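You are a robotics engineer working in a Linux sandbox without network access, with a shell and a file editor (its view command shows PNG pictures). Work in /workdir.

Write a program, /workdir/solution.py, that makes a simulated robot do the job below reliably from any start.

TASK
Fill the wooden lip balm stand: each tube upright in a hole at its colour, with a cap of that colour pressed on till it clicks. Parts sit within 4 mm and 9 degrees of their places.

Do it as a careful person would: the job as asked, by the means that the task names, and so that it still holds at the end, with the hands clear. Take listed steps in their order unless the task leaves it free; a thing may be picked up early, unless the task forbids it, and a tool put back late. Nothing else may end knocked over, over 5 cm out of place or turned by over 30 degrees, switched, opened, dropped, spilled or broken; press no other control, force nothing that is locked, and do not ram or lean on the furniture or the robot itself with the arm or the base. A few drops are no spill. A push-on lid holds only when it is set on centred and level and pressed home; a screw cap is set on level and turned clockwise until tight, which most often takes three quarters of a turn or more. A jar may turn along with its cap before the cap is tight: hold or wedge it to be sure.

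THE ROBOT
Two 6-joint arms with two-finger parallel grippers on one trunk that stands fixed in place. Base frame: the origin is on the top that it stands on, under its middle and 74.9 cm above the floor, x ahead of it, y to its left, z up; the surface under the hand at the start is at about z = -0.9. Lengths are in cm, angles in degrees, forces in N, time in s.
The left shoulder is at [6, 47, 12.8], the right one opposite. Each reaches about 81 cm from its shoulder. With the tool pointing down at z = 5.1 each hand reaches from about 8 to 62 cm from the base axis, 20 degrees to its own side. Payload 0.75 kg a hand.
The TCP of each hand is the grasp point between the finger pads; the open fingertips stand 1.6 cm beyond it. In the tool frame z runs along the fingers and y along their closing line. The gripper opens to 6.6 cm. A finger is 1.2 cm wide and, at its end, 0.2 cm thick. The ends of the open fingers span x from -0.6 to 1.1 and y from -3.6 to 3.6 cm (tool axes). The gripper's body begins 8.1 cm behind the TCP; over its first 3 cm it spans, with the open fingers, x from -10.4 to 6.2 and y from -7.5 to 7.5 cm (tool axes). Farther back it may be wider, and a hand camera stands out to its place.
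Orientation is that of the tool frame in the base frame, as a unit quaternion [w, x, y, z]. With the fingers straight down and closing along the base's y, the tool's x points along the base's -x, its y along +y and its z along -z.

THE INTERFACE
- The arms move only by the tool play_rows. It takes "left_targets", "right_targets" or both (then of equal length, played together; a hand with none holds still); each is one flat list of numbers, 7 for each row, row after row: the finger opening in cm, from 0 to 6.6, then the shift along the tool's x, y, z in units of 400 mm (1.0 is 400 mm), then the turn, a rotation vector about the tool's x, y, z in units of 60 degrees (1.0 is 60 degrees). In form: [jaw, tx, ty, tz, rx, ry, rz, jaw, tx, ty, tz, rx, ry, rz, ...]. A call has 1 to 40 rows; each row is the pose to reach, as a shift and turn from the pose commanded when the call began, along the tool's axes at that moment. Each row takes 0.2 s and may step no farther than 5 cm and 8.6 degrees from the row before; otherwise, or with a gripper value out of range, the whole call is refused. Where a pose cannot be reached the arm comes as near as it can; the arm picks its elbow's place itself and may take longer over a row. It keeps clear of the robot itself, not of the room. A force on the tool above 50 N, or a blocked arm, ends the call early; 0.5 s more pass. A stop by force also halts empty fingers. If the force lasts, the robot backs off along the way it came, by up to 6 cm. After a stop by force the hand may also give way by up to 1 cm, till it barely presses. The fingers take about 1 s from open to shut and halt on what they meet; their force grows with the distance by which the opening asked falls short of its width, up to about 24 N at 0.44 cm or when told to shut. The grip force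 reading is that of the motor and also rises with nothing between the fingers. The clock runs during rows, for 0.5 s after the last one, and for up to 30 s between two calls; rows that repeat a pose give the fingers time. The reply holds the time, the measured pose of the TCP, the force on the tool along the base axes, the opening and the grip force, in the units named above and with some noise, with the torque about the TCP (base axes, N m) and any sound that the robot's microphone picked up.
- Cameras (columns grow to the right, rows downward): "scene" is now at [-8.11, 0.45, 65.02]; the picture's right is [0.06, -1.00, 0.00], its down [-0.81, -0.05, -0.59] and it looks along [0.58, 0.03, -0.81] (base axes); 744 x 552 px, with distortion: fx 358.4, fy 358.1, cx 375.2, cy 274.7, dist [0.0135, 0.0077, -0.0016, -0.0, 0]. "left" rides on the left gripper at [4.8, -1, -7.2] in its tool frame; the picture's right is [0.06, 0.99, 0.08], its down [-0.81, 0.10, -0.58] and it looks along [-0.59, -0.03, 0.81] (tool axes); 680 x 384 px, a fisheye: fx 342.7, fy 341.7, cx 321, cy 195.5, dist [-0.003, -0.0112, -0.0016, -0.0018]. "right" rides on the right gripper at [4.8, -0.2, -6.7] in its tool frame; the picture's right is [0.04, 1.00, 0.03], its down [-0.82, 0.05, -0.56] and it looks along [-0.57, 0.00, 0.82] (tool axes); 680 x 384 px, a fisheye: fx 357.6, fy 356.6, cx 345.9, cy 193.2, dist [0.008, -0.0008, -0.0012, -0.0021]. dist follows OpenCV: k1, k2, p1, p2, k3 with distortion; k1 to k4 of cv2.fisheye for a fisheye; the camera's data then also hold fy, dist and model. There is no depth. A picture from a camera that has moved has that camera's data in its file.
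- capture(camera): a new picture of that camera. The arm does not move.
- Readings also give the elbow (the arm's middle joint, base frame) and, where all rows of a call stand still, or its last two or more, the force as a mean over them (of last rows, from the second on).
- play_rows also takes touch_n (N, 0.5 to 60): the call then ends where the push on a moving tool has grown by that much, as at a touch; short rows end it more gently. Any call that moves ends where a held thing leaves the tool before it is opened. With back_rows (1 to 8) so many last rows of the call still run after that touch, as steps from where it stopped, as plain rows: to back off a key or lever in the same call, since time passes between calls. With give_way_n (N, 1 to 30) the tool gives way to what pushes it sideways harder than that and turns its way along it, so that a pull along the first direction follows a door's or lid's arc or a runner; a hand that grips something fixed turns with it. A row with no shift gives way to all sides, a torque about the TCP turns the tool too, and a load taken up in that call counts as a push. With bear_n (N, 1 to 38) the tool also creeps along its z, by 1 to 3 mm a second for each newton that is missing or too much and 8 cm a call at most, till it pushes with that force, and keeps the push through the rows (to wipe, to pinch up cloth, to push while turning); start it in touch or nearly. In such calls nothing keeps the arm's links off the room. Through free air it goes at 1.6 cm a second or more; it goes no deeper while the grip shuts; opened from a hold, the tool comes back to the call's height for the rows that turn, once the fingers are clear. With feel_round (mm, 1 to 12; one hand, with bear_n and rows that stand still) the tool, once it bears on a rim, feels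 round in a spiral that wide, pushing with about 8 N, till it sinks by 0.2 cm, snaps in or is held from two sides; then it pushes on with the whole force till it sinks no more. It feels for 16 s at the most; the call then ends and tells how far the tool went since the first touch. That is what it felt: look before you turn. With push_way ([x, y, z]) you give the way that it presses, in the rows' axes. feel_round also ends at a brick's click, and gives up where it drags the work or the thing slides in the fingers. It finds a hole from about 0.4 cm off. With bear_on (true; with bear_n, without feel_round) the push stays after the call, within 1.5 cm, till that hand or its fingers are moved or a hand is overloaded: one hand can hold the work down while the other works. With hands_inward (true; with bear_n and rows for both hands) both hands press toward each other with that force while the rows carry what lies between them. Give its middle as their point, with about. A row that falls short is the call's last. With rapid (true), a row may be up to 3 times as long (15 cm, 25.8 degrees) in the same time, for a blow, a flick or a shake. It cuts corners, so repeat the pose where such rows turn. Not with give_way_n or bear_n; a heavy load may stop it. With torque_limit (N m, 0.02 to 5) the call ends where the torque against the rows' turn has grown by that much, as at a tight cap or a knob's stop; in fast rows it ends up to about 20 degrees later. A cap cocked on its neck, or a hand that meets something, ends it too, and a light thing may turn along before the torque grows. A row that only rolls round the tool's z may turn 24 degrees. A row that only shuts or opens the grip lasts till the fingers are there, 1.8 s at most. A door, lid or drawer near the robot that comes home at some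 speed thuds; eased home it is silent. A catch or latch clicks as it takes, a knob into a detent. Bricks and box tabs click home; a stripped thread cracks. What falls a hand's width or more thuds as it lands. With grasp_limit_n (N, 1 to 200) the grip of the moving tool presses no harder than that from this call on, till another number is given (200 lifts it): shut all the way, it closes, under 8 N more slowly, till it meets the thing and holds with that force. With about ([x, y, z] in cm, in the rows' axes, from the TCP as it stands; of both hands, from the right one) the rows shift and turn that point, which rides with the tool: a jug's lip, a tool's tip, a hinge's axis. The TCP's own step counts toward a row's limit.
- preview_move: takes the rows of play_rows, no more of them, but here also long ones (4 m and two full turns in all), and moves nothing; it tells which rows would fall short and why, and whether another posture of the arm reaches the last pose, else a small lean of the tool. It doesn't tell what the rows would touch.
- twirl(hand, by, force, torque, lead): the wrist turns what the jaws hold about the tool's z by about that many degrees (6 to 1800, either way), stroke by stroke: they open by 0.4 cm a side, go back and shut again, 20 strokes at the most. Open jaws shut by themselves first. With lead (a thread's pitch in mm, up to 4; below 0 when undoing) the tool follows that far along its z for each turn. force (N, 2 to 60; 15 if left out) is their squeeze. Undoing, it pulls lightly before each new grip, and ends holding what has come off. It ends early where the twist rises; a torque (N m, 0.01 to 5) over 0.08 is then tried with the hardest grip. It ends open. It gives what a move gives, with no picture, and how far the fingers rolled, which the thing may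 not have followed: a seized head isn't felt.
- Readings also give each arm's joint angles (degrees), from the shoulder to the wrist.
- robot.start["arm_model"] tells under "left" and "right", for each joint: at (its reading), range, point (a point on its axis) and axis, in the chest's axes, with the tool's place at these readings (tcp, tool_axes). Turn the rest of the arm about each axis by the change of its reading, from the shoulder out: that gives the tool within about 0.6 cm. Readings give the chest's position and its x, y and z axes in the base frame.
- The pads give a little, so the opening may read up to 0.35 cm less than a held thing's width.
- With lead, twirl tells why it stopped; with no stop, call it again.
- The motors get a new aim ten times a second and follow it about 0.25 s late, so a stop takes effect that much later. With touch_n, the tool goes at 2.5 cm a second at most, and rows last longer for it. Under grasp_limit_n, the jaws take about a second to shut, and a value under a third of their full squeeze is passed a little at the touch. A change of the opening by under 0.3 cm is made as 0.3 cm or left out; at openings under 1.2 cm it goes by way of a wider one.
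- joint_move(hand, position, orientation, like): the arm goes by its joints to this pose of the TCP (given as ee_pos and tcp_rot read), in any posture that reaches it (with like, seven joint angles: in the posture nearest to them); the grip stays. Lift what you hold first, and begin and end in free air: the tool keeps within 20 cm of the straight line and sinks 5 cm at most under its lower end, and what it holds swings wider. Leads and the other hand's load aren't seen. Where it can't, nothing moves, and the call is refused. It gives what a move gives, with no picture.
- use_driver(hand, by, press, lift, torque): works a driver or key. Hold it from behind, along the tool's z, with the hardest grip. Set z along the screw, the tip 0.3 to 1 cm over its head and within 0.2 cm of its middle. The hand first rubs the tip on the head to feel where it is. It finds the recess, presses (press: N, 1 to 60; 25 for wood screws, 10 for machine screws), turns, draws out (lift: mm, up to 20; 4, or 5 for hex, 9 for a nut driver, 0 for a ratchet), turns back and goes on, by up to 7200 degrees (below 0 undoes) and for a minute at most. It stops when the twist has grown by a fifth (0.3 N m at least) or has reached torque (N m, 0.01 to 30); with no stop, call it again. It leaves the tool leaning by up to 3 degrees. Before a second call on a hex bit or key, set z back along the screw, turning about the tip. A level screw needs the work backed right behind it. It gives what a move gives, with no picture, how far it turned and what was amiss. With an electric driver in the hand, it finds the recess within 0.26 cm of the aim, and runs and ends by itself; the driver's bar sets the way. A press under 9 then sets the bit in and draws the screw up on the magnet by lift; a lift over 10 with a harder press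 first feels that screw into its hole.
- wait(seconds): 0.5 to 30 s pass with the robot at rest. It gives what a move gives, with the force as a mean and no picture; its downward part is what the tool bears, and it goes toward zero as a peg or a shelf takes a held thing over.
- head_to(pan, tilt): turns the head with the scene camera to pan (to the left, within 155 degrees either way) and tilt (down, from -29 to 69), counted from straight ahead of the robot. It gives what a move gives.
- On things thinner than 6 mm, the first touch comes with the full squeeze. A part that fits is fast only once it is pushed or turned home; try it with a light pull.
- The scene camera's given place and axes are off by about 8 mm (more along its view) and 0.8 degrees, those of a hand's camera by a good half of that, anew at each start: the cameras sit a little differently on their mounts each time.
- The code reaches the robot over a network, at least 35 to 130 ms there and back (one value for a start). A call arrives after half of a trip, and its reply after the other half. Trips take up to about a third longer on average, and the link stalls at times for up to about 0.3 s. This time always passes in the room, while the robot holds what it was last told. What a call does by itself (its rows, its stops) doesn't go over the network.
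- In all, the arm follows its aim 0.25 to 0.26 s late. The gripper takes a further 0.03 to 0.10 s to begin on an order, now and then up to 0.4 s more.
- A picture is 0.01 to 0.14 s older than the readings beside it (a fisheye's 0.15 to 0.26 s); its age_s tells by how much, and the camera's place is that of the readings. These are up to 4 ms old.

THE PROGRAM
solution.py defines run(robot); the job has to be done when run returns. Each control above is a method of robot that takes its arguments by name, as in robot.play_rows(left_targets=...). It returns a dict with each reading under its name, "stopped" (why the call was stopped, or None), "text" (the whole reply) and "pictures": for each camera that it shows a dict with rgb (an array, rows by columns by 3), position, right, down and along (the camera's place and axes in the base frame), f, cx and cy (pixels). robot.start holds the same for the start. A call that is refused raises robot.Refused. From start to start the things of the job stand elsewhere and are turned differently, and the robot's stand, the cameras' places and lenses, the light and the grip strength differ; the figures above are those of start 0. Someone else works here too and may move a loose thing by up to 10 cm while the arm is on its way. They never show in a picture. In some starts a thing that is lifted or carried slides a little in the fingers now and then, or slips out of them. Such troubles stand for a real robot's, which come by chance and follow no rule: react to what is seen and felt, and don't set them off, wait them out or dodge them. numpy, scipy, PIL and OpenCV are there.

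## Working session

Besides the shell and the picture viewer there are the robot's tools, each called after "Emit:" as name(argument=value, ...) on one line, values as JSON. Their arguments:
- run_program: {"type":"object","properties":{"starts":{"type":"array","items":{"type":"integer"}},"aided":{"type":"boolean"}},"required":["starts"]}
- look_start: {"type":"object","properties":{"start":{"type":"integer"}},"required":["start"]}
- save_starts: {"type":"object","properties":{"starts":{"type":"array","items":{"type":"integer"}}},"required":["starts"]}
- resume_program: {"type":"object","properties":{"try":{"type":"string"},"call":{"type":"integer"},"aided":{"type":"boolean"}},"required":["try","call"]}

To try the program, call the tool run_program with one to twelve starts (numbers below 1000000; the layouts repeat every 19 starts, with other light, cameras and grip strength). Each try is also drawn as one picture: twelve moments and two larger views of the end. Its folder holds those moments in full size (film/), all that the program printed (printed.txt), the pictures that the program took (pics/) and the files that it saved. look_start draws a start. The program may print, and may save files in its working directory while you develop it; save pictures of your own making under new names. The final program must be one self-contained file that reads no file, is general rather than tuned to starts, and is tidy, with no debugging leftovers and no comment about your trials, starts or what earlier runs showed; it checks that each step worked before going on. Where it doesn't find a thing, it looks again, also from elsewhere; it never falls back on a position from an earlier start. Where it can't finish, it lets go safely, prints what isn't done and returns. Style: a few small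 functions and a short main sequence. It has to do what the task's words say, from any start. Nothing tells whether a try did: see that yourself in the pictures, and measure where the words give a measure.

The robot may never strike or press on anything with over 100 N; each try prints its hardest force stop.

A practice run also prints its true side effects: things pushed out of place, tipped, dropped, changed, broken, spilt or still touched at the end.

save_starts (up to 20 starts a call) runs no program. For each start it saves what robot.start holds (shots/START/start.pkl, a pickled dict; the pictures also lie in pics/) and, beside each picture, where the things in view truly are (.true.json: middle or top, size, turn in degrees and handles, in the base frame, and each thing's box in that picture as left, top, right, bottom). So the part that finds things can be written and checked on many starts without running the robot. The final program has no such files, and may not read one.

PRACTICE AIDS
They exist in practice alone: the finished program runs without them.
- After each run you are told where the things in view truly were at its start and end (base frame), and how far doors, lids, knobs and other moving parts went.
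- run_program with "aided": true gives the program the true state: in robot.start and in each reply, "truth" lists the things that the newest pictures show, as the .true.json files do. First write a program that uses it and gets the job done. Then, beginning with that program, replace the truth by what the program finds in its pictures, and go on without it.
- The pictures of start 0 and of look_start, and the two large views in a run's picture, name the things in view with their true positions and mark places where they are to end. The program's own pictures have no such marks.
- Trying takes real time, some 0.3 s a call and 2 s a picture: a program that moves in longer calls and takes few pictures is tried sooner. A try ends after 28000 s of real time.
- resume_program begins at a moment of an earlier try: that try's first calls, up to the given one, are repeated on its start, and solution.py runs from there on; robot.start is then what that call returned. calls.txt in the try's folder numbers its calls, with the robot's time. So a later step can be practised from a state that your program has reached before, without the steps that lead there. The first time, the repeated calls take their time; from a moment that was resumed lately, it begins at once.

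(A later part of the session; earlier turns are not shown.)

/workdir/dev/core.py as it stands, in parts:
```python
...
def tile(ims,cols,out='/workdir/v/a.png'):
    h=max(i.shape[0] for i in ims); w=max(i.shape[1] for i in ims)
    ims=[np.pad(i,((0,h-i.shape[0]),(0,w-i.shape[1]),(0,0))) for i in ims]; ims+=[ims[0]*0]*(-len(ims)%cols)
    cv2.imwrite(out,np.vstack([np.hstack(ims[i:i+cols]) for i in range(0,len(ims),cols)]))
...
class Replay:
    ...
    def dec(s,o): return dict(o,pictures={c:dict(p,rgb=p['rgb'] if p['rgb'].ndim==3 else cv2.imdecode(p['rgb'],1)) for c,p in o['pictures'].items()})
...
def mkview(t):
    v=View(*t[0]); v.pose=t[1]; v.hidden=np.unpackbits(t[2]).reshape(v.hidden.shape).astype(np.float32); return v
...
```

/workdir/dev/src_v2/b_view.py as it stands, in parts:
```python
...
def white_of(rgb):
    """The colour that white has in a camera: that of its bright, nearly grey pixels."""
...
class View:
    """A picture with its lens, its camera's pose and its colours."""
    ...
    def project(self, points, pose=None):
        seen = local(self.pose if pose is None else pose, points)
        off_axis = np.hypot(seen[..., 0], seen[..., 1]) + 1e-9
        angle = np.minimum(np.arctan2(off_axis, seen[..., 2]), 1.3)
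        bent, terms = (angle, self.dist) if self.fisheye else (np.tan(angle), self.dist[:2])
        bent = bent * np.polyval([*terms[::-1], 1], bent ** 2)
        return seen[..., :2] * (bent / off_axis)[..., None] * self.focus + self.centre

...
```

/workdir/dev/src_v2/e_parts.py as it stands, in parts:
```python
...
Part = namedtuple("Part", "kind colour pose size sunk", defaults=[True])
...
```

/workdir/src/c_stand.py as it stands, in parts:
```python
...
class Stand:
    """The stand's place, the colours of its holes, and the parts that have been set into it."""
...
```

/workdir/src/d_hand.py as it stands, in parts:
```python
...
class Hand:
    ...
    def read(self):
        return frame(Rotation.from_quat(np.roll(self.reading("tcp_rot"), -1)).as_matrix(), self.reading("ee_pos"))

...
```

Emit:
run_program(starts=[19,1,2,3,6,7], aided=true)

```text
start 19: the program ran to its end; ended at 797 s after 394 calls; force stops 0; side effects: lb cap5 was dropped, not set down; picture: runs/011_start19/film.png
truly, at the start (base frame, cm): rose balm tube middle [28.1, 17.1, 3.5], turned 14.0 degrees; rose balm tube middle [32.7, 27.3, 3.5], turned 150.0 degrees; violet balm tube middle [27.5, 21.8, 3.5], turned 28.0 degrees; violet balm tube middle [26.9, 26.6, 3.5], turned 140.0 degrees; lime balm tube middle [33.8, 17.7, 3.5], turned 111.0 degrees; lime balm tube middle [33.2, 22.5, 3.5], turned -63.0 degrees; mango balm tube middle [26.4, 31.4, 3.5], turned -19.0 degrees; mango balm tube middle [32.1, 32.1, 3.5], turned 175.0 degrees; balm cap middle [42.5, -11.2, 0.9], turned 94.0 degrees; balm cap middle [27.8, -20.5, 0.9], turned -136.0 degrees; balm cap middle [39.8, -24.9, 0.9], turned 77.0 degrees; balm cap middle [39.2, -18.3, 0.9], turned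 -162.0 degrees; balm cap middle [37.9, -33.8, 0.9], turned 51.0 degrees; balm cap middle [41.0, -29.2, 0.9], turned 141.0 degrees; balm cap middle [34.3, -25.7, 0.9], turned -36.0 degrees; balm cap middle [26.0, -11.7, 0.9], turned -66.0 degrees
truly, at the end (base frame, cm): rose balm tube middle [25.7, 12.4, 0.8], turned 119.0 degrees; rose balm tube middle [29.8, 6.4, 4.3], turned 165.0 degrees; violet balm tube middle [35.0, 2.3, 4.3], turned 58.0 degrees; violet balm tube middle [26.1, 24.6, 4.9], turned 137.0 degrees; lime balm tube middle [38.6, 21.2, 0.8], turned 132.0 degrees; lime balm tube middle [32.2, 11.7, 0.8], turned 119.0 degrees; mango balm tube middle [28.0, 32.4, 2.5], turned -83.0 degrees; mango balm tube middle [30.5, 21.1, 2.5], turned 171.0 degrees; balm cap middle [29.8, 6.4, 7.1], turned 66.0 degrees; balm cap middle [28.9, -19.9, 0.9], turned -151.0 degrees; balm cap middle [29.7, -12.0, 0.9], turned 128.0 degrees; balm cap middle [35.9, -22.3, 0.9], turned -161.0 degrees; balm cap middle [35.9, -28.5, 0.9], turned 49.0 degrees; balm cap middle [42.7, -28.0, 0.8], turned 86.0 degrees; balm cap middle [30.2, -17.5, 0.8], turned -49.0 degrees; balm cap middle [34.5, -7.5, 4.2], turned -25.0 degrees
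rose balm tube [-4.2 12.  -2.7] 90
violet balm tube [-3.5 25.3  1.4] 0
cap 3 the part is gone
lime balm tube [ 8.5 20.6 -2.7] 90
balm cap [ -6.2 -19.   -2.6] 0
balm cap [ -4.4 -11.4  -2.6] 180
rose balm tube [-5.3 13.4 -2.8] 90
lime balm tube [ 1.  11.7 -2.8] 90
balm cap [  6.4 -28.8  -2.7] 90
balm cap [ -0.4 -28.5  -2.6] 0
mango balm tube [-0.1 21.5 -1. ] 90
balm cap [ -4.9 -16.9  -2.7] 90
balm cap [ 0.6 -7.5  0.7] 0
mango balm tube [-1.4 32.9 -1. ] 90

start 1: the program ran to its end; ended at 845 s after 424 calls; force stops 0; side effects: lb cap3 was dropped, not set down; picture: runs/011_start1/film.png
truly, at the start (base frame, cm): rose balm tube middle [30.6, 27.5, 3.6], turned -160.0 degrees; rose balm tube middle [36.3, 27.2, 3.6], turned -43.0 degrees; violet balm tube middle [36.0, 22.4, 3.6], turned -123.0 degrees; violet balm tube middle [30.3, 22.8, 3.6], turned -73.0 degrees; lime balm tube middle [35.8, 17.6, 3.6], turned -49.0 degrees; lime balm tube middle [35.5, 12.9, 3.6], turned 114.0 degrees; mango balm tube middle [30.0, 18.0, 3.6], turned -75.0 degrees; mango balm tube middle [29.7, 13.2, 3.6], turned 20.0 degrees; balm cap middle [31.1, -33.8, 1.0], turned -19.0 degrees; balm cap middle [31.7, -37.0, 1.0], turned -120.0 degrees; balm cap middle [28.0, -27.2, 1.0], turned 36.0 degrees; balm cap middle [25.0, -36.6, 1.0], turned 137.0 degrees; balm cap middle [25.1, -16.3, 1.0], turned 120.0 degrees; balm cap middle [35.1, -25.5, 1.0], turned 163.0 degrees; balm cap middle [24.7, -23.3, 1.0], turned -66.0 degrees; balm cap middle [37.9, -20.5, 1.0], turned 118.0 degrees
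truly, at the end (base frame, cm): rose balm tube middle [30.2, 2.4, 4.4], turned -131.0 degrees; rose balm tube middle [37.6, 6.9, 0.8], turned -74.0 degrees; violet balm tube middle [33.2, 17.5, 2.5], turned -23.0 degrees; violet balm tube middle [34.5, -2.5, 4.4], turned -46.0 degrees; lime balm tube middle [35.4, 13.1, 2.5], turned -5.0 degrees; lime balm tube middle [41.9, 15.9, 0.8], turned -94.0 degrees; mango balm tube middle [28.6, 13.8, 2.5], turned -30.0 degrees; mango balm tube middle [29.2, 7.5, 0.8], turned -64.0 degrees; balm cap middle [27.2, -29.2, 0.9], turned 68.0 degrees; balm cap middle [38.0, -38.3, 0.9], turned -102.0 degrees; balm cap middle [28.9, 1.3, 4.2], turned 37.0 degrees; balm cap middle [34.5, -2.5, 7.1], turned 75.0 degrees; balm cap middle [17.1, -21.0, 0.1], turned 120.0 degrees; balm cap middle [18.8, -20.6, 0.0], turned -148.0 degrees; balm cap middle [29.8, -20.3, 1.0], turned 84.0 degrees; balm cap middle [37.7, -16.0, 0.9], turned 113.0 degrees
rose balm tube [ 4.5 12.  -2.7] 90
violet balm tube [-0.4 22.5 -1. ] 90
cap 0 stopped in row 6 (right hand): the held thing left the tool; the commanded pose is now the measured one
lime balm tube [ 8.4 21.3 -2.7] 90
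balm cap [  7.  -33.1  -2.6] 90
balm cap [-3.9  6.   0.6] 90
lime balm tube [ 2.  18.2 -1. ] 90
balm cap [  1.7 -12.1  -2.6] 90
balm cap [-14.4 -16.8  -3.4] 180
mango balm tube [-4.8 13.4 -1.8] 110
balm cap [-13.  -16.3  -3.5] 90
balm cap [  5.7 -10.8  -2.6] 90
balm cap [ -2.  -15.5  -2.5] 180
mango balm tube [-4.8 18.6 -1. ] 90
mango balm tube [-3.9 12.3 -2.7] 90

start 2: the program crashed; ended at 226 s after 125 calls; force stops 0; side effects: lb tube1 was dropped, not set down; picture: runs/011_start2/film.png
truly, at the start (base frame, cm): mango balm tube middle [30.5, 18.0, 3.7], turned -10.0 degrees; mango balm tube middle [30.0, 22.6, 3.7], turned -178.0 degrees; lime balm tube middle [24.0, 26.6, 3.7], turned 83.0 degrees; lime balm tube middle [29.5, 27.2, 3.7], turned 71.0 degrees; rose balm tube middle [31.0, 13.4, 3.7], turned -49.0 degrees; rose balm tube middle [25.5, 12.8, 3.7], turned 143.0 degrees; violet balm tube middle [25.0, 17.4, 3.7], turned -149.0 degrees; violet balm tube middle [24.5, 22.0, 3.7], turned -113.0 degrees; balm cap middle [31.9, -32.7, 1.2], turned -67.0 degrees; balm cap middle [35.2, -40.4, 1.2], turned -122.0 degrees; balm cap middle [29.6, -23.5, 1.2], turned 134.0 degrees; balm cap middle [39.0, -13.6, 1.2], turned -89.0 degrees; balm cap middle [24.0, -15.0, 1.2], turned -48.0 degrees; balm cap middle [33.9, -26.9, 1.2], turned -142.0 degrees; balm cap middle [24.8, -40.5, 1.2], turned 141.0 degrees; balm cap middle [36.9, -22.6, 1.2], turned 103.0 degrees
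truly, at the end (base frame, cm): mango balm tube middle [27.5, 8.1, 1.1], turned 98.0 degrees; mango balm tube middle [31.3, -3.6, 4.2], turned -68.0 degrees; lime balm tube middle [32.3, -1.3, 4.5], turned 100.0 degrees; lime balm tube middle [28.7, 4.3, 6.5], turned 55.0 degrees; rose balm tube middle [30.8, 13.4, 3.7], turned -49.0 degrees; rose balm tube middle [25.3, 12.8, 3.7], turned 144.0 degrees; violet balm tube middle [24.8, 17.4, 3.7], turned -149.0 degrees; violet balm tube middle [24.3, 21.9, 3.7], turned -112.0 degrees; balm cap middle [31.8, -32.7, 1.2], turned -66.0 degrees; balm cap middle [35.2, -40.4, 1.2], turned -122.0 degrees; balm cap middle [29.5, -23.5, 1.2], turned 135.0 degrees; balm cap middle [38.9, -13.6, 1.2], turned -88.0 degrees; balm cap middle [23.9, -15.0, 1.2], turned -48.0 degrees; balm cap middle [33.9, -26.9, 1.2], turned -141.0 degrees; balm cap middle [24.8, -40.5, 1.2], turned 141.0 degrees; balm cap middle [36.8, -22.6, 1.2], turned 103.0 degrees
tube 0 the tube or its seat cannot be made out
mango balm tube [-1.7 14.1 -2.5] 90
mango balm tube [0.7 1.5 0.7] 90
lime balm tube [-1.   9.9  3.1] 0
Traceback (most recent call last):
  File "solution.py", line 1063, in run
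    try: _run(robot)
         ~~~~^^^^^^^
  File "solution.py", line 1025, in run
    seat=st.parts["tube",hole] if kind=="cap" and not drop else Part("hole","",frame(np.eye(3),st.point(HOLES[hole])),st.size)
         ~~~~~~~~^^^^^^^^^^^^^
KeyError: ('tube', 0)

start 3: the program ran to its end; ended at 774 s after 418 calls; force stops 0; side effects: lb cap3 was dropped, not set down; picture: runs/011_start3/film.png
truly, at the start (base frame, cm): rose balm tube middle [34.5, 31.1, 3.9], turned 121.0 degrees; rose balm tube middle [28.7, 26.4, 3.9], turned -56.0 degrees; violet balm tube middle [28.8, 36.1, 3.9], turned -78.0 degrees; violet balm tube middle [28.6, 21.6, 3.9], turned 34.0 degrees; lime balm tube middle [34.4, 21.5, 3.9], turned 33.0 degrees; lime balm tube middle [34.6, 36.0, 3.9], turned 12.0 degrees; mango balm tube middle [34.4, 26.3, 3.9], turned -172.0 degrees; mango balm tube middle [28.7, 31.2, 3.9], turned -91.0 degrees; balm cap middle [22.8, -11.7, 1.3], turned -125.0 degrees; balm cap middle [31.1, -25.1, 1.3], turned -102.0 degrees; balm cap middle [22.2, -20.9, 1.3], turned -53.0 degrees; balm cap middle [20.9, -17.7, 1.3], turned -174.0 degrees; balm cap middle [31.2, -28.2, 1.3], turned -170.0 degrees; balm cap middle [34.0, -19.3, 1.3], turned 141.0 degrees; balm cap middle [22.6, -34.2, 1.3], turned 144.0 degrees; balm cap middle [38.7, -13.9, 1.3], turned 50.0 degrees
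truly, at the end (base frame, cm): rose balm tube middle [29.6, 10.8, 4.7], turned 134.0 degrees; rose balm tube middle [36.6, 14.9, 1.1], turned 61.0 degrees; violet balm tube middle [34.1, 6.1, 4.7], turned -46.0 degrees; violet balm tube middle [30.5, 23.7, 2.9], turned -76.0 degrees; lime balm tube middle [27.7, 18.4, 1.1], turned -91.0 degrees; lime balm tube middle [34.5, 36.0, 3.9], turned 12.0 degrees; mango balm tube middle [29.0, 8.3, 4.4], turned 127.0 degrees; mango balm tube middle [35.7, 18.3, 1.1], turned -91.0 degrees; balm cap middle [29.5, 6.1, 4.1], turned -90.0 degrees; balm cap middle [29.6, 10.8, 7.4], turned -133.0 degrees; balm cap middle [34.1, 6.1, 7.4], turned -112.0 degrees; balm cap middle [27.3, -15.7, 1.2], turned -100.0 degrees; balm cap middle [27.5, -9.1, 1.2], turned 47.0 degrees; balm cap middle [22.1, -33.7, 1.2], turned 65.0 degrees; balm cap middle [12.3, -35.5, 0.3], turned 14.0 degrees; balm cap middle [34.3, -14.0, 1.3], turned 137.0 degrees
rose balm tube [ 4.3 12.5 -2.4] 90
violet balm tube [-1.7 21.1 -0.6] 90
lime balm tube [-3.8 15.2 -2.4] 90
balm cap [-2.2  3.6  0.6] 61
balm cap [ -3.9 -18.2  -2.3] 90
tube 5 the part is gone
balm cap [ -3.8 -11.6  -2.3] 90
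balm cap [ -2.4 -22.3  -2.3] 90
mango balm tube [-2.7  5.7  0.9] 90
balm cap [  3.1 -16.4  -2.2] 180
balm cap [-18.2 -38.3  -3.2] 90
the arm falls short
mango balm tube [ 3.6 15.9 -2.4] 90

start 6: the program ran to its end; ended at 883 s after 475 calls; force stops 0; side effects: lb cap6 was dropped, not set down; picture: runs/011_start6/film.png
truly, at the start (base frame, cm): mango balm tube middle [21.8, 26.0, 4.4], turned -107.0 degrees; mango balm tube middle [21.5, 31.0, 4.4], turned 96.0 degrees; rose balm tube middle [27.8, 26.3, 4.4], turned -74.0 degrees; rose balm tube middle [27.5, 31.3, 4.4], turned 7.0 degrees; violet balm tube middle [22.1, 21.0, 4.4], turned 140.0 degrees; violet balm tube middle [28.3, 16.4, 4.4], turned 2.0 degrees; lime balm tube middle [22.4, 16.0, 4.4], turned -152.0 degrees; lime balm tube middle [28.1, 21.3, 4.4], turned 18.0 degrees; balm cap middle [21.1, -17.8, 1.7], turned -31.0 degrees; balm cap middle [22.2, -30.7, 1.7], turned 174.0 degrees; balm cap middle [26.4, -25.0, 1.7], turned -177.0 degrees; balm cap middle [33.9, -20.4, 1.7], turned -125.0 degrees; balm cap middle [29.9, -15.8, 1.7], turned 150.0 degrees; balm cap middle [30.3, -35.0, 1.7], turned 176.0 degrees; balm cap middle [29.3, -31.0, 1.7], turned 40.0 degrees; balm cap middle [29.4, -22.3, 1.7], turned -71.0 degrees
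truly, at the end (base frame, cm): mango balm tube middle [29.2, 12.8, 1.5], turned 90.0 degrees; mango balm tube middle [24.0, 4.9, 5.2], turned 177.0 degrees; rose balm tube middle [29.1, 0.2, 5.2], turned -40.0 degrees; rose balm tube middle [27.0, 30.6, 5.8], turned 12.0 degrees; violet balm tube middle [25.3, 0.3, 4.9], turned 150.0 degrees; violet balm tube middle [22.5, 12.4, 1.5], turned 94.0 degrees; lime balm tube middle [38.1, -4.6, 1.5], turned 80.0 degrees; lime balm tube middle [25.7, 4.8, 4.9], turned -27.0 degrees; balm cap middle [26.1, -10.4, 5.0], turned 39.0 degrees; balm cap middle [24.0, 4.9, 8.1], turned 114.0 degrees; balm cap middle [26.8, -25.2, 1.6], turned -88.0 degrees; balm cap middle [29.1, 0.2, 8.1], turned -152.0 degrees; balm cap middle [27.0, -16.0, 1.6], turned 94.0 degrees; balm cap middle [44.5, 0.1, 1.6], turned -130.0 degrees; balm cap middle [24.0, -14.0, 1.7], turned -18.0 degrees; balm cap middle [26.5, -19.4, 1.6], turned -121.0 degrees
mango balm tube [ 2.6 14.7 -1.9] 90
rose balm tube [ 1.5 32.   2.2] 0
violet balm tube [-3.8 14.7 -1.9] 90
balm cap [-1.7 -7.3  1.4] 88
violet balm tube [-0.2  7.   3.7] 0
balm cap [ -1.9 -21.6  -1.8] 90
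balm cap [ -1.1 -12.7  -1.8] 90
balm cap [16.5  1.6 -1.8] 90
violet balm tube [-0.3  2.2  1.3] 90
lime balm tube [-0.9  7.2  1.3] 90
balm cap [ -3.9 -10.7  -1.7] 0
balm cap [ -1.8 -16.   -1.8] 90
violet balm tube [-1.8  3.   1.3] 90
lime balm tube [10.2 -2.5 -1.9] 90

start 7: the program ran to its end; ended at 592 s after 356 calls; force stops 0; side effects: lb cap4 was dropped, not set down; picture: runs/011_start7/film.png
truly, at the start (base frame, cm): mango balm tube middle [28.5, 15.0, 3.9], turned -13.0 degrees; mango balm tube middle [34.5, 15.3, 3.9], turned 177.0 degrees; lime balm tube middle [28.0, 25.0, 3.9], turned 71.0 degrees; lime balm tube middle [27.8, 29.9, 3.9], turned -152.0 degrees; rose balm tube middle [33.8, 30.2, 3.9], turned -133.0 degrees; rose balm tube middle [28.3, 20.0, 3.9], turned 159.0 degrees; violet balm tube middle [34.3, 20.3, 3.9], turned 164.0 degrees; violet balm tube middle [34.0, 25.3, 3.9], turned 107.0 degrees; balm cap middle [36.3, -20.1, 1.2], turned -127.0 degrees; balm cap middle [25.0, -30.2, 1.2], turned -60.0 degrees; balm cap middle [35.4, -29.9, 1.2], turned -126.0 degrees; balm cap middle [32.0, -40.9, 1.2], turned -66.0 degrees; balm cap middle [37.3, -24.2, 1.2], turned -31.0 degrees; balm cap middle [32.4, -32.3, 1.2], turned 108.0 degrees; balm cap middle [28.1, -25.3, 1.2], turned -14.0 degrees; balm cap middle [30.1, -19.0, 1.2], turned -81.0 degrees
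truly, at the end (base frame, cm): 
mango balm tube [-6.2 14.4 -2.4] 90
lime balm tube [-0.9 23.4 -0.7] 90
rose balm tube [-2.4 30.1 -0.7] 90
```

```bash
cd /workdir; for s in 19 1 2 3 6 7; do echo "## $s"; grep -E "sight|lined|stalled|press.*True|=====.* 0$|!! (tube|cap)" runs/011_start$s/trace.txt | cut -c1-130; done; grep -B3 "is gone" runs/011_start{19,3}/trace.txt
```

```text
## 19
23 ===== tube 0 0
37 sight [-0.48 -0.13  1.34] [ 0.   -0.46  0.01] [3.27 1.35] [0.68 0.47] [0.57 1.  ]
42 sight [ 0.15 -0.08  0.56] [ 0.02 -0.04  0.08] [ 0.59 -0.05] [0.69 0.5 ] [0.53 0.77]
53 lined [ 0.04 -0.13  0.6 ]
108 ===== tube 3 0
121 sight [-0.72  0.1   1.24] [ 0.04 -0.44  0.02] [3.84 0.46] [0.68 0.46] [0.5 1. ]
126 sight [0.04 0.03 0.67] [-0.01  0.01 -0.01] [ 0.31 -0.47] [0.69 0.47] [0.53 0.77]
129 lined [ 0.05 -0.1   0.7 ]
143 ===== cap 0 0
154 sight [-0.03 -0.2   1.74] [-0.05  0.05 -0.13] [1.69 0.29] [0.58 0.52] [0.93 0.86]
159 sight [-0.03 -0.17  0.71] [-0.    0.06 -0.02] [2.6 0.9] [0.54 0.42] [0.79 0.86]
160 lined [0.01 0.08 0.83]
171 press 18 [-0.5 -0.9 17.3] [ 0.17 -0.04 -0.2 ] True
177 ===== cap 3 0
179 !! cap 3 the part is gone
## 1
23 ===== tube 0 0
37 sight [-0.22 -0.07  1.15] [-0.08 -0.29  0.03] [1.73 0.02] [0.38 0.43] [0.7 1. ]
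41 sight [-0.27 -0.07  0.67] [ 0.06 -0.23 -0.03] [3.4  1.06] [0.67 0.47] [0.57 0.77]
43 lined [ 0.1  -0.14  0.78]
99 ===== tube 3 0
112 sight [-0.4   0.24  1.25] [ 0.02 -0.48 -0.1 ] [3.1  1.01] [0.74 0.45] [0.57 1.  ]
118 sight [-0.04 -0.03  0.48] [0.03 0.02 0.02] [ 0.59 -0.62] [0.78 0.46] [0.53 0.7 ]
138 lined [ 0.04 -0.04  0.46]
150 ===== cap 0 0
160 !! cap 0 stopped in row 6 (right hand): the held thing left the tool; the commanded pose is now the measured one
163 ===== cap 3 0
175 sight [-0.33 -0.3   0.98] [-0.08  0.06 -0.05] [1.73 0.53] [0.46 0.36] [0.58 0.93]
179 sight [0.06 0.05 0.38] [0.1  0.09 0.03] [2.04 0.93] [0.4  0.38] [0.59 0.82]
190 lined [0.04 0.03 0.39]
201 press 22 [-0.7 -1.3 22. ] [ 0.22  0.01 -0.27] True
## 2
23 ===== tube 0 0
36 sight [-0.11  0.29  1.52] [ 0.15  0.   -0.08] [ 0.11 -2.08] [0.24 0.48] [0.67 1.  ]
36 sight [-0.11  0.29  1.52] [ 0.15  0.   -0.08] [ 0.11 -2.08] [0.24 0.48] [0.67 1.  ]
36 !! tube 0 the tube or its seat cannot be made out
90 ===== tube 3 0
103 sight [-0.81  0.16  1.03] [-0.09 -0.62 -0.06] [ 6.05 -0.64] [0.67 0.41] [0.63 0.6 ]
110 sight [-0.01  0.21  0.47] [ 0.04 -0.    0.04] [ 1.14 -1.11] [0.62 0.45] [0.47 0.37]
112 lined [ 0.04 -0.04  0.55]
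125 ===== cap 0 0
## 3
23 ===== tube 0 0
36 sight [-0.21  0.25  1.55] [ 0.06 -0.26 -0.06] [ 0.66 -0.11] [0.67 0.46] [0.47 1.  ]
42 sight [-0.03  0.02  0.48] [-0.   -0.03 -0.02] [ 1.14 -0.39] [0.66 0.46] [0.47 0.67]
47 lined [ 0.05 -0.09  0.53]
104 ===== tube 3 0
118 sight [-0.15 -0.18  1.31] [ 0.05 -0.47 -0.06] [2.23 0.11] [0.7  0.47] [0.37 1.  ]
123 sight [-0.07 -0.06  0.59] [ 0.01 -0.01  0.02] [ 2.52 -0.52] [0.73 0.49] [0.53 0.77]
131 lined [ 0.1  -0.1   0.56]
145 ===== cap 0 0
157 sight [-0.21 -0.38  0.63] [-0.07  0.06  0.08] [1.01 0.99] [0.56 0.48] [0.65 0.86]
159 sight [-0.21 -0.39  0.64] [-0.01 -0.    0.01] [1.17 0.9 ] [0.6  0.48] [0.68 0.87]
169 lined [-0.03  0.06  0.97]
186 press 26 [-2.4 -5.5 26.5] [ 0.37  0.09 -0.18] True
192 ===== cap 3 0
204 sight [ 0.07 -0.3   0.97] [0.   0.02 0.02] [0.86 1.2 ] [0.68 0.46] [0.69 0.94]
208 sight [0.07 0.06 0.42] [-0.03  0.03  0.01] [1.25 0.81] [0.62 0.44] [0.63 0.82]
218 lined [0.05 0.07 0.58]
230 press 26 [-0.2 -2.1 24.2] [ 0.17  0.05 -0.28] True
298 !! tube 5 the part is gone
## 6
23 ===== tube 0 0
37 sight [-0.33  0.28  1.21] [ 0.2  -0.32 -0.08] [ 1.56 -1.72] [0.36 0.48] [0.63 1.  ]
41 sight [-0.37 -0.17  0.64] [-0.1  -0.34  0.04] [3.8  1.26] [0.67 0.48] [0.57 0.73]
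61 lined [ 0.11 -0.06  0.5 ]
118 ===== tube 3 0
132 sight [-0.12 -0.1   1.43] [ 0.01 -0.49 -0.01] [3.5  0.03] [0.72 0.5 ] [0.67 1.  ]
137 sight [-0.09 -0.05  0.61] [ 0.01 -0.01  0.06] [0.33 0.04] [0.73 0.5 ] [0.53 0.7 ]
148 lined [ 0.05 -0.11  0.58]
164 ===== cap 0 0
177 sight [ 0.08 -0.19  0.99] [0.03 0.08 0.05] [0.43 0.93] [0.56 0.6 ] [0.82 0.8 ]
182 sight [-0.02 -0.04  0.54] [ 0.02 -0.03  0.01] [1.23 0.7 ] [0.54 0.6 ] [0.76 0.65]
197 lined [-0.03 -0.    0.45]
208 press 18 [-1.3 -1.3 20.2] [ 0.07  0.01 -0.27] True
214 ===== cap 3 0
225 sight [ 0.15 -0.12  1.51] [-0.01  0.04  0.  ] [-0.64  0.16] [0.56 0.6 ] [0.79 0.63]
230 sight [-0.1  -0.21  0.31] [ 0.17 -0.03  0.18] [0.77 1.51] [0.62 0.58] [0.46 0.56]
240 lined [-0.05  0.    0.26]
250 press 18 [ 1.3  1.9 21.4] [ 0.09 -0.04 -0.44] True
## 7
23 ===== tube 0 0
36 sight [-0.44 -0.3   1.64] [ 0.   -0.4   0.11] [2.44 1.48] [0.61 0.52] [0.77 1.  ]
41 sight [-0.03  0.22  0.52] [-0.04 -0.02  0.03] [ 1.87 -0.47] [0.55 0.5 ] [0.4  0.87]
52 lined [ 0.08 -0.09  0.57]
109 ===== tube 3 0
122 sight [-0.65 -0.04  1.38] [-0.15 -0.43 -0.09] [3.31 1.17] [0.65 0.56] [0.7 1. ]
127 sight [-0.09  0.09  0.54] [ 0.16 -0.04  0.03] [ 0.67 -0.52] [0.68 0.5 ] [0.53 0.77]
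131 lined [ 0.05 -0.06  0.44]
145 ===== cap 0 0
156 sight [ 0.21 -0.17  1.65] [ 0.03  0.07 -0.07] [1.45 0.23] [0.56 0.46] [0.96 0.87]
161 sight [-0.04 -0.02  0.64] [0.   0.   0.02] [ 2.72 -0.44] [0.54 0.42] [0.83 0.94]
162 lined [0.05 0.05 0.67]
177 press 18 [-1.4 -2.  19.6] [ 0.26 -0.07 -0.3 ] True
183 ===== cap 3 0
195 sight [ 0.09 -0.27  1.41] [-0.12  0.04 -0.13] [ 3.77 -1.21] [0.56 0.4 ] [0.77 0.97]
201 sight [-0.16 -0.17  0.2 ] [0.11 0.11 0.06] [3.28 1.46] [0.56 0.28] [0.48 0.86]
204 lined [ 0.   -0.01  0.24]
212 press 14 [ 0.3  0.4 16.8] [-0.05 -0.18 -0.28] True
runs/011_start19/trace.txt-171 press 18 [-0.5 -0.9 17.3] [ 0.17 -0.04 -0.2 ] True
runs/011_start19/trace.txt-177 ===== cap 3 0
runs/011_start19/trace.txt-179 close [ 38.88 -18.46   2.04] [0.]
runs/011_start19/trace.txt:179 !! cap 3 the part is gone
--
runs/011_start3/trace.txt-289 !! balm cap [ -3.9 -18.2  -2.3] 90
runs/011_start3/trace.txt-296 ===== tube 5 1
runs/011_start3/trace.txt-298 close [34.94 34.57  6.81] [0.34]
runs/011_start3/trace.txt:298 !! tube 5 the part is gone
```

View /workdir/runs/011_start7/film.png

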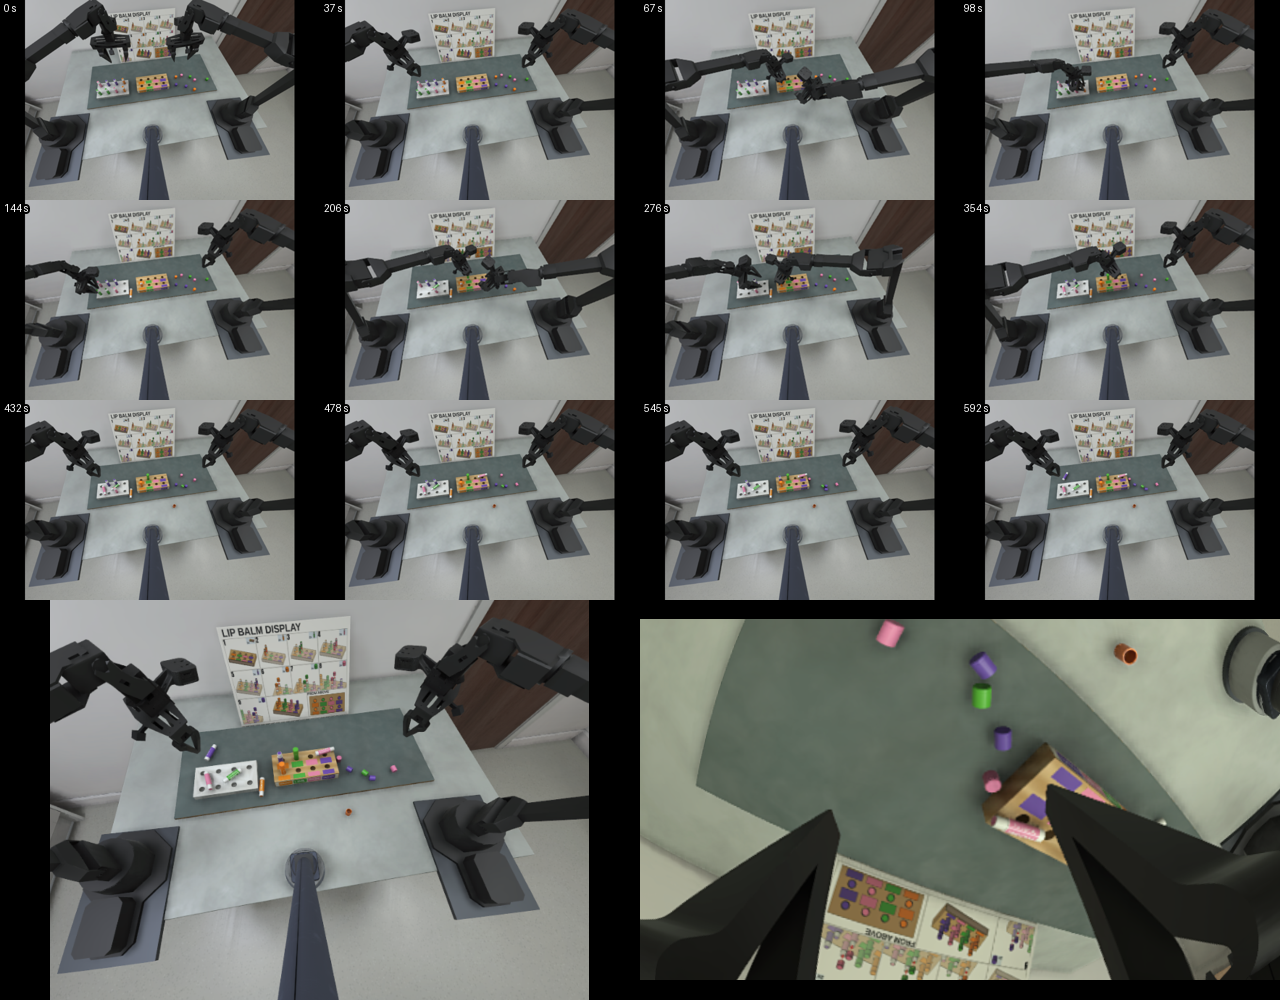

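```bash
cd /workdir && cat > dev/data.py <<'E'
exec(open('/workdir/dev/core.py').read())
def samples(runs=('011_start19','011_start1','011_start2','011_start3','011_start6','011_start7'),only=None):
    n=-1
    for run in runs:
        r=Replay(run); W={c:white_of(p['rgb']) for c,p in r.start['pictures'].items()}; st=Stand(View(r.start['pictures']['scene'],W['scene']))
        for d in pickle.load(open(f'/workdir/runs/{run}/data.pkl','rb')):
            n+=1
            if only and n not in only or not d['shots']: continue
            st.place=d['place']; st.parts={k:Part(*p) for k,p in d['parts'].items()}
            mk=lambda s,c: mkview(((r.dec(r.log[s[0]][2])['pictures'][c],W[c]),s[1],s[2]))
            name=d['truth']['name']; d['kind']=name.split()[-1]
            if d['kind']=='tube': d['colour']=name.split()[0]
            d['loose']=[Part(*p) for p in d['loose']]; d['run']=run; d['r']=r; d['sc']=lambda: mk(d['scene'],'scene')
            yield n,d,st,[mk(s,d['side']) for s in d['shots']]
def crop(v,p,half=55,sc=1):
    q=v.project(p); M=np.array([[sc,0,sc*(half-q[0])],[0,sc,sc*(half-q[1])]]); return cv2.warpAffine((255*(v.rgb/255)**.8).astype(np.uint8)[...,::-1].copy(),M,(int(2*half*sc),)*2,flags=cv2.INTER_CUBIC),M
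E
cat > dev/t19.py <<'E'
exec(open('/workdir/dev/data.py').read())
ims={'tube':[],'cap':[]}
for n,d,st,V in samples():
    h=75 if d['kind']=='tube' else 50
    row=[crop(v,d['point'],h,65/h)[0][::-1,::-1].copy() for v in V]; im=np.hstack(row); cv2.putText(im,f"{n} {d['colour']} {d['truth']['tilt']}",(2,12),0,.45,(0,255,255)); im[:,-2:]=0; ims[d['kind']].append(im)
tile(ims['tube'],4); tile(ims['cap'],4,'/workdir/v/b.png')
E
python dev/t19.py
```

```text
(no output)
```

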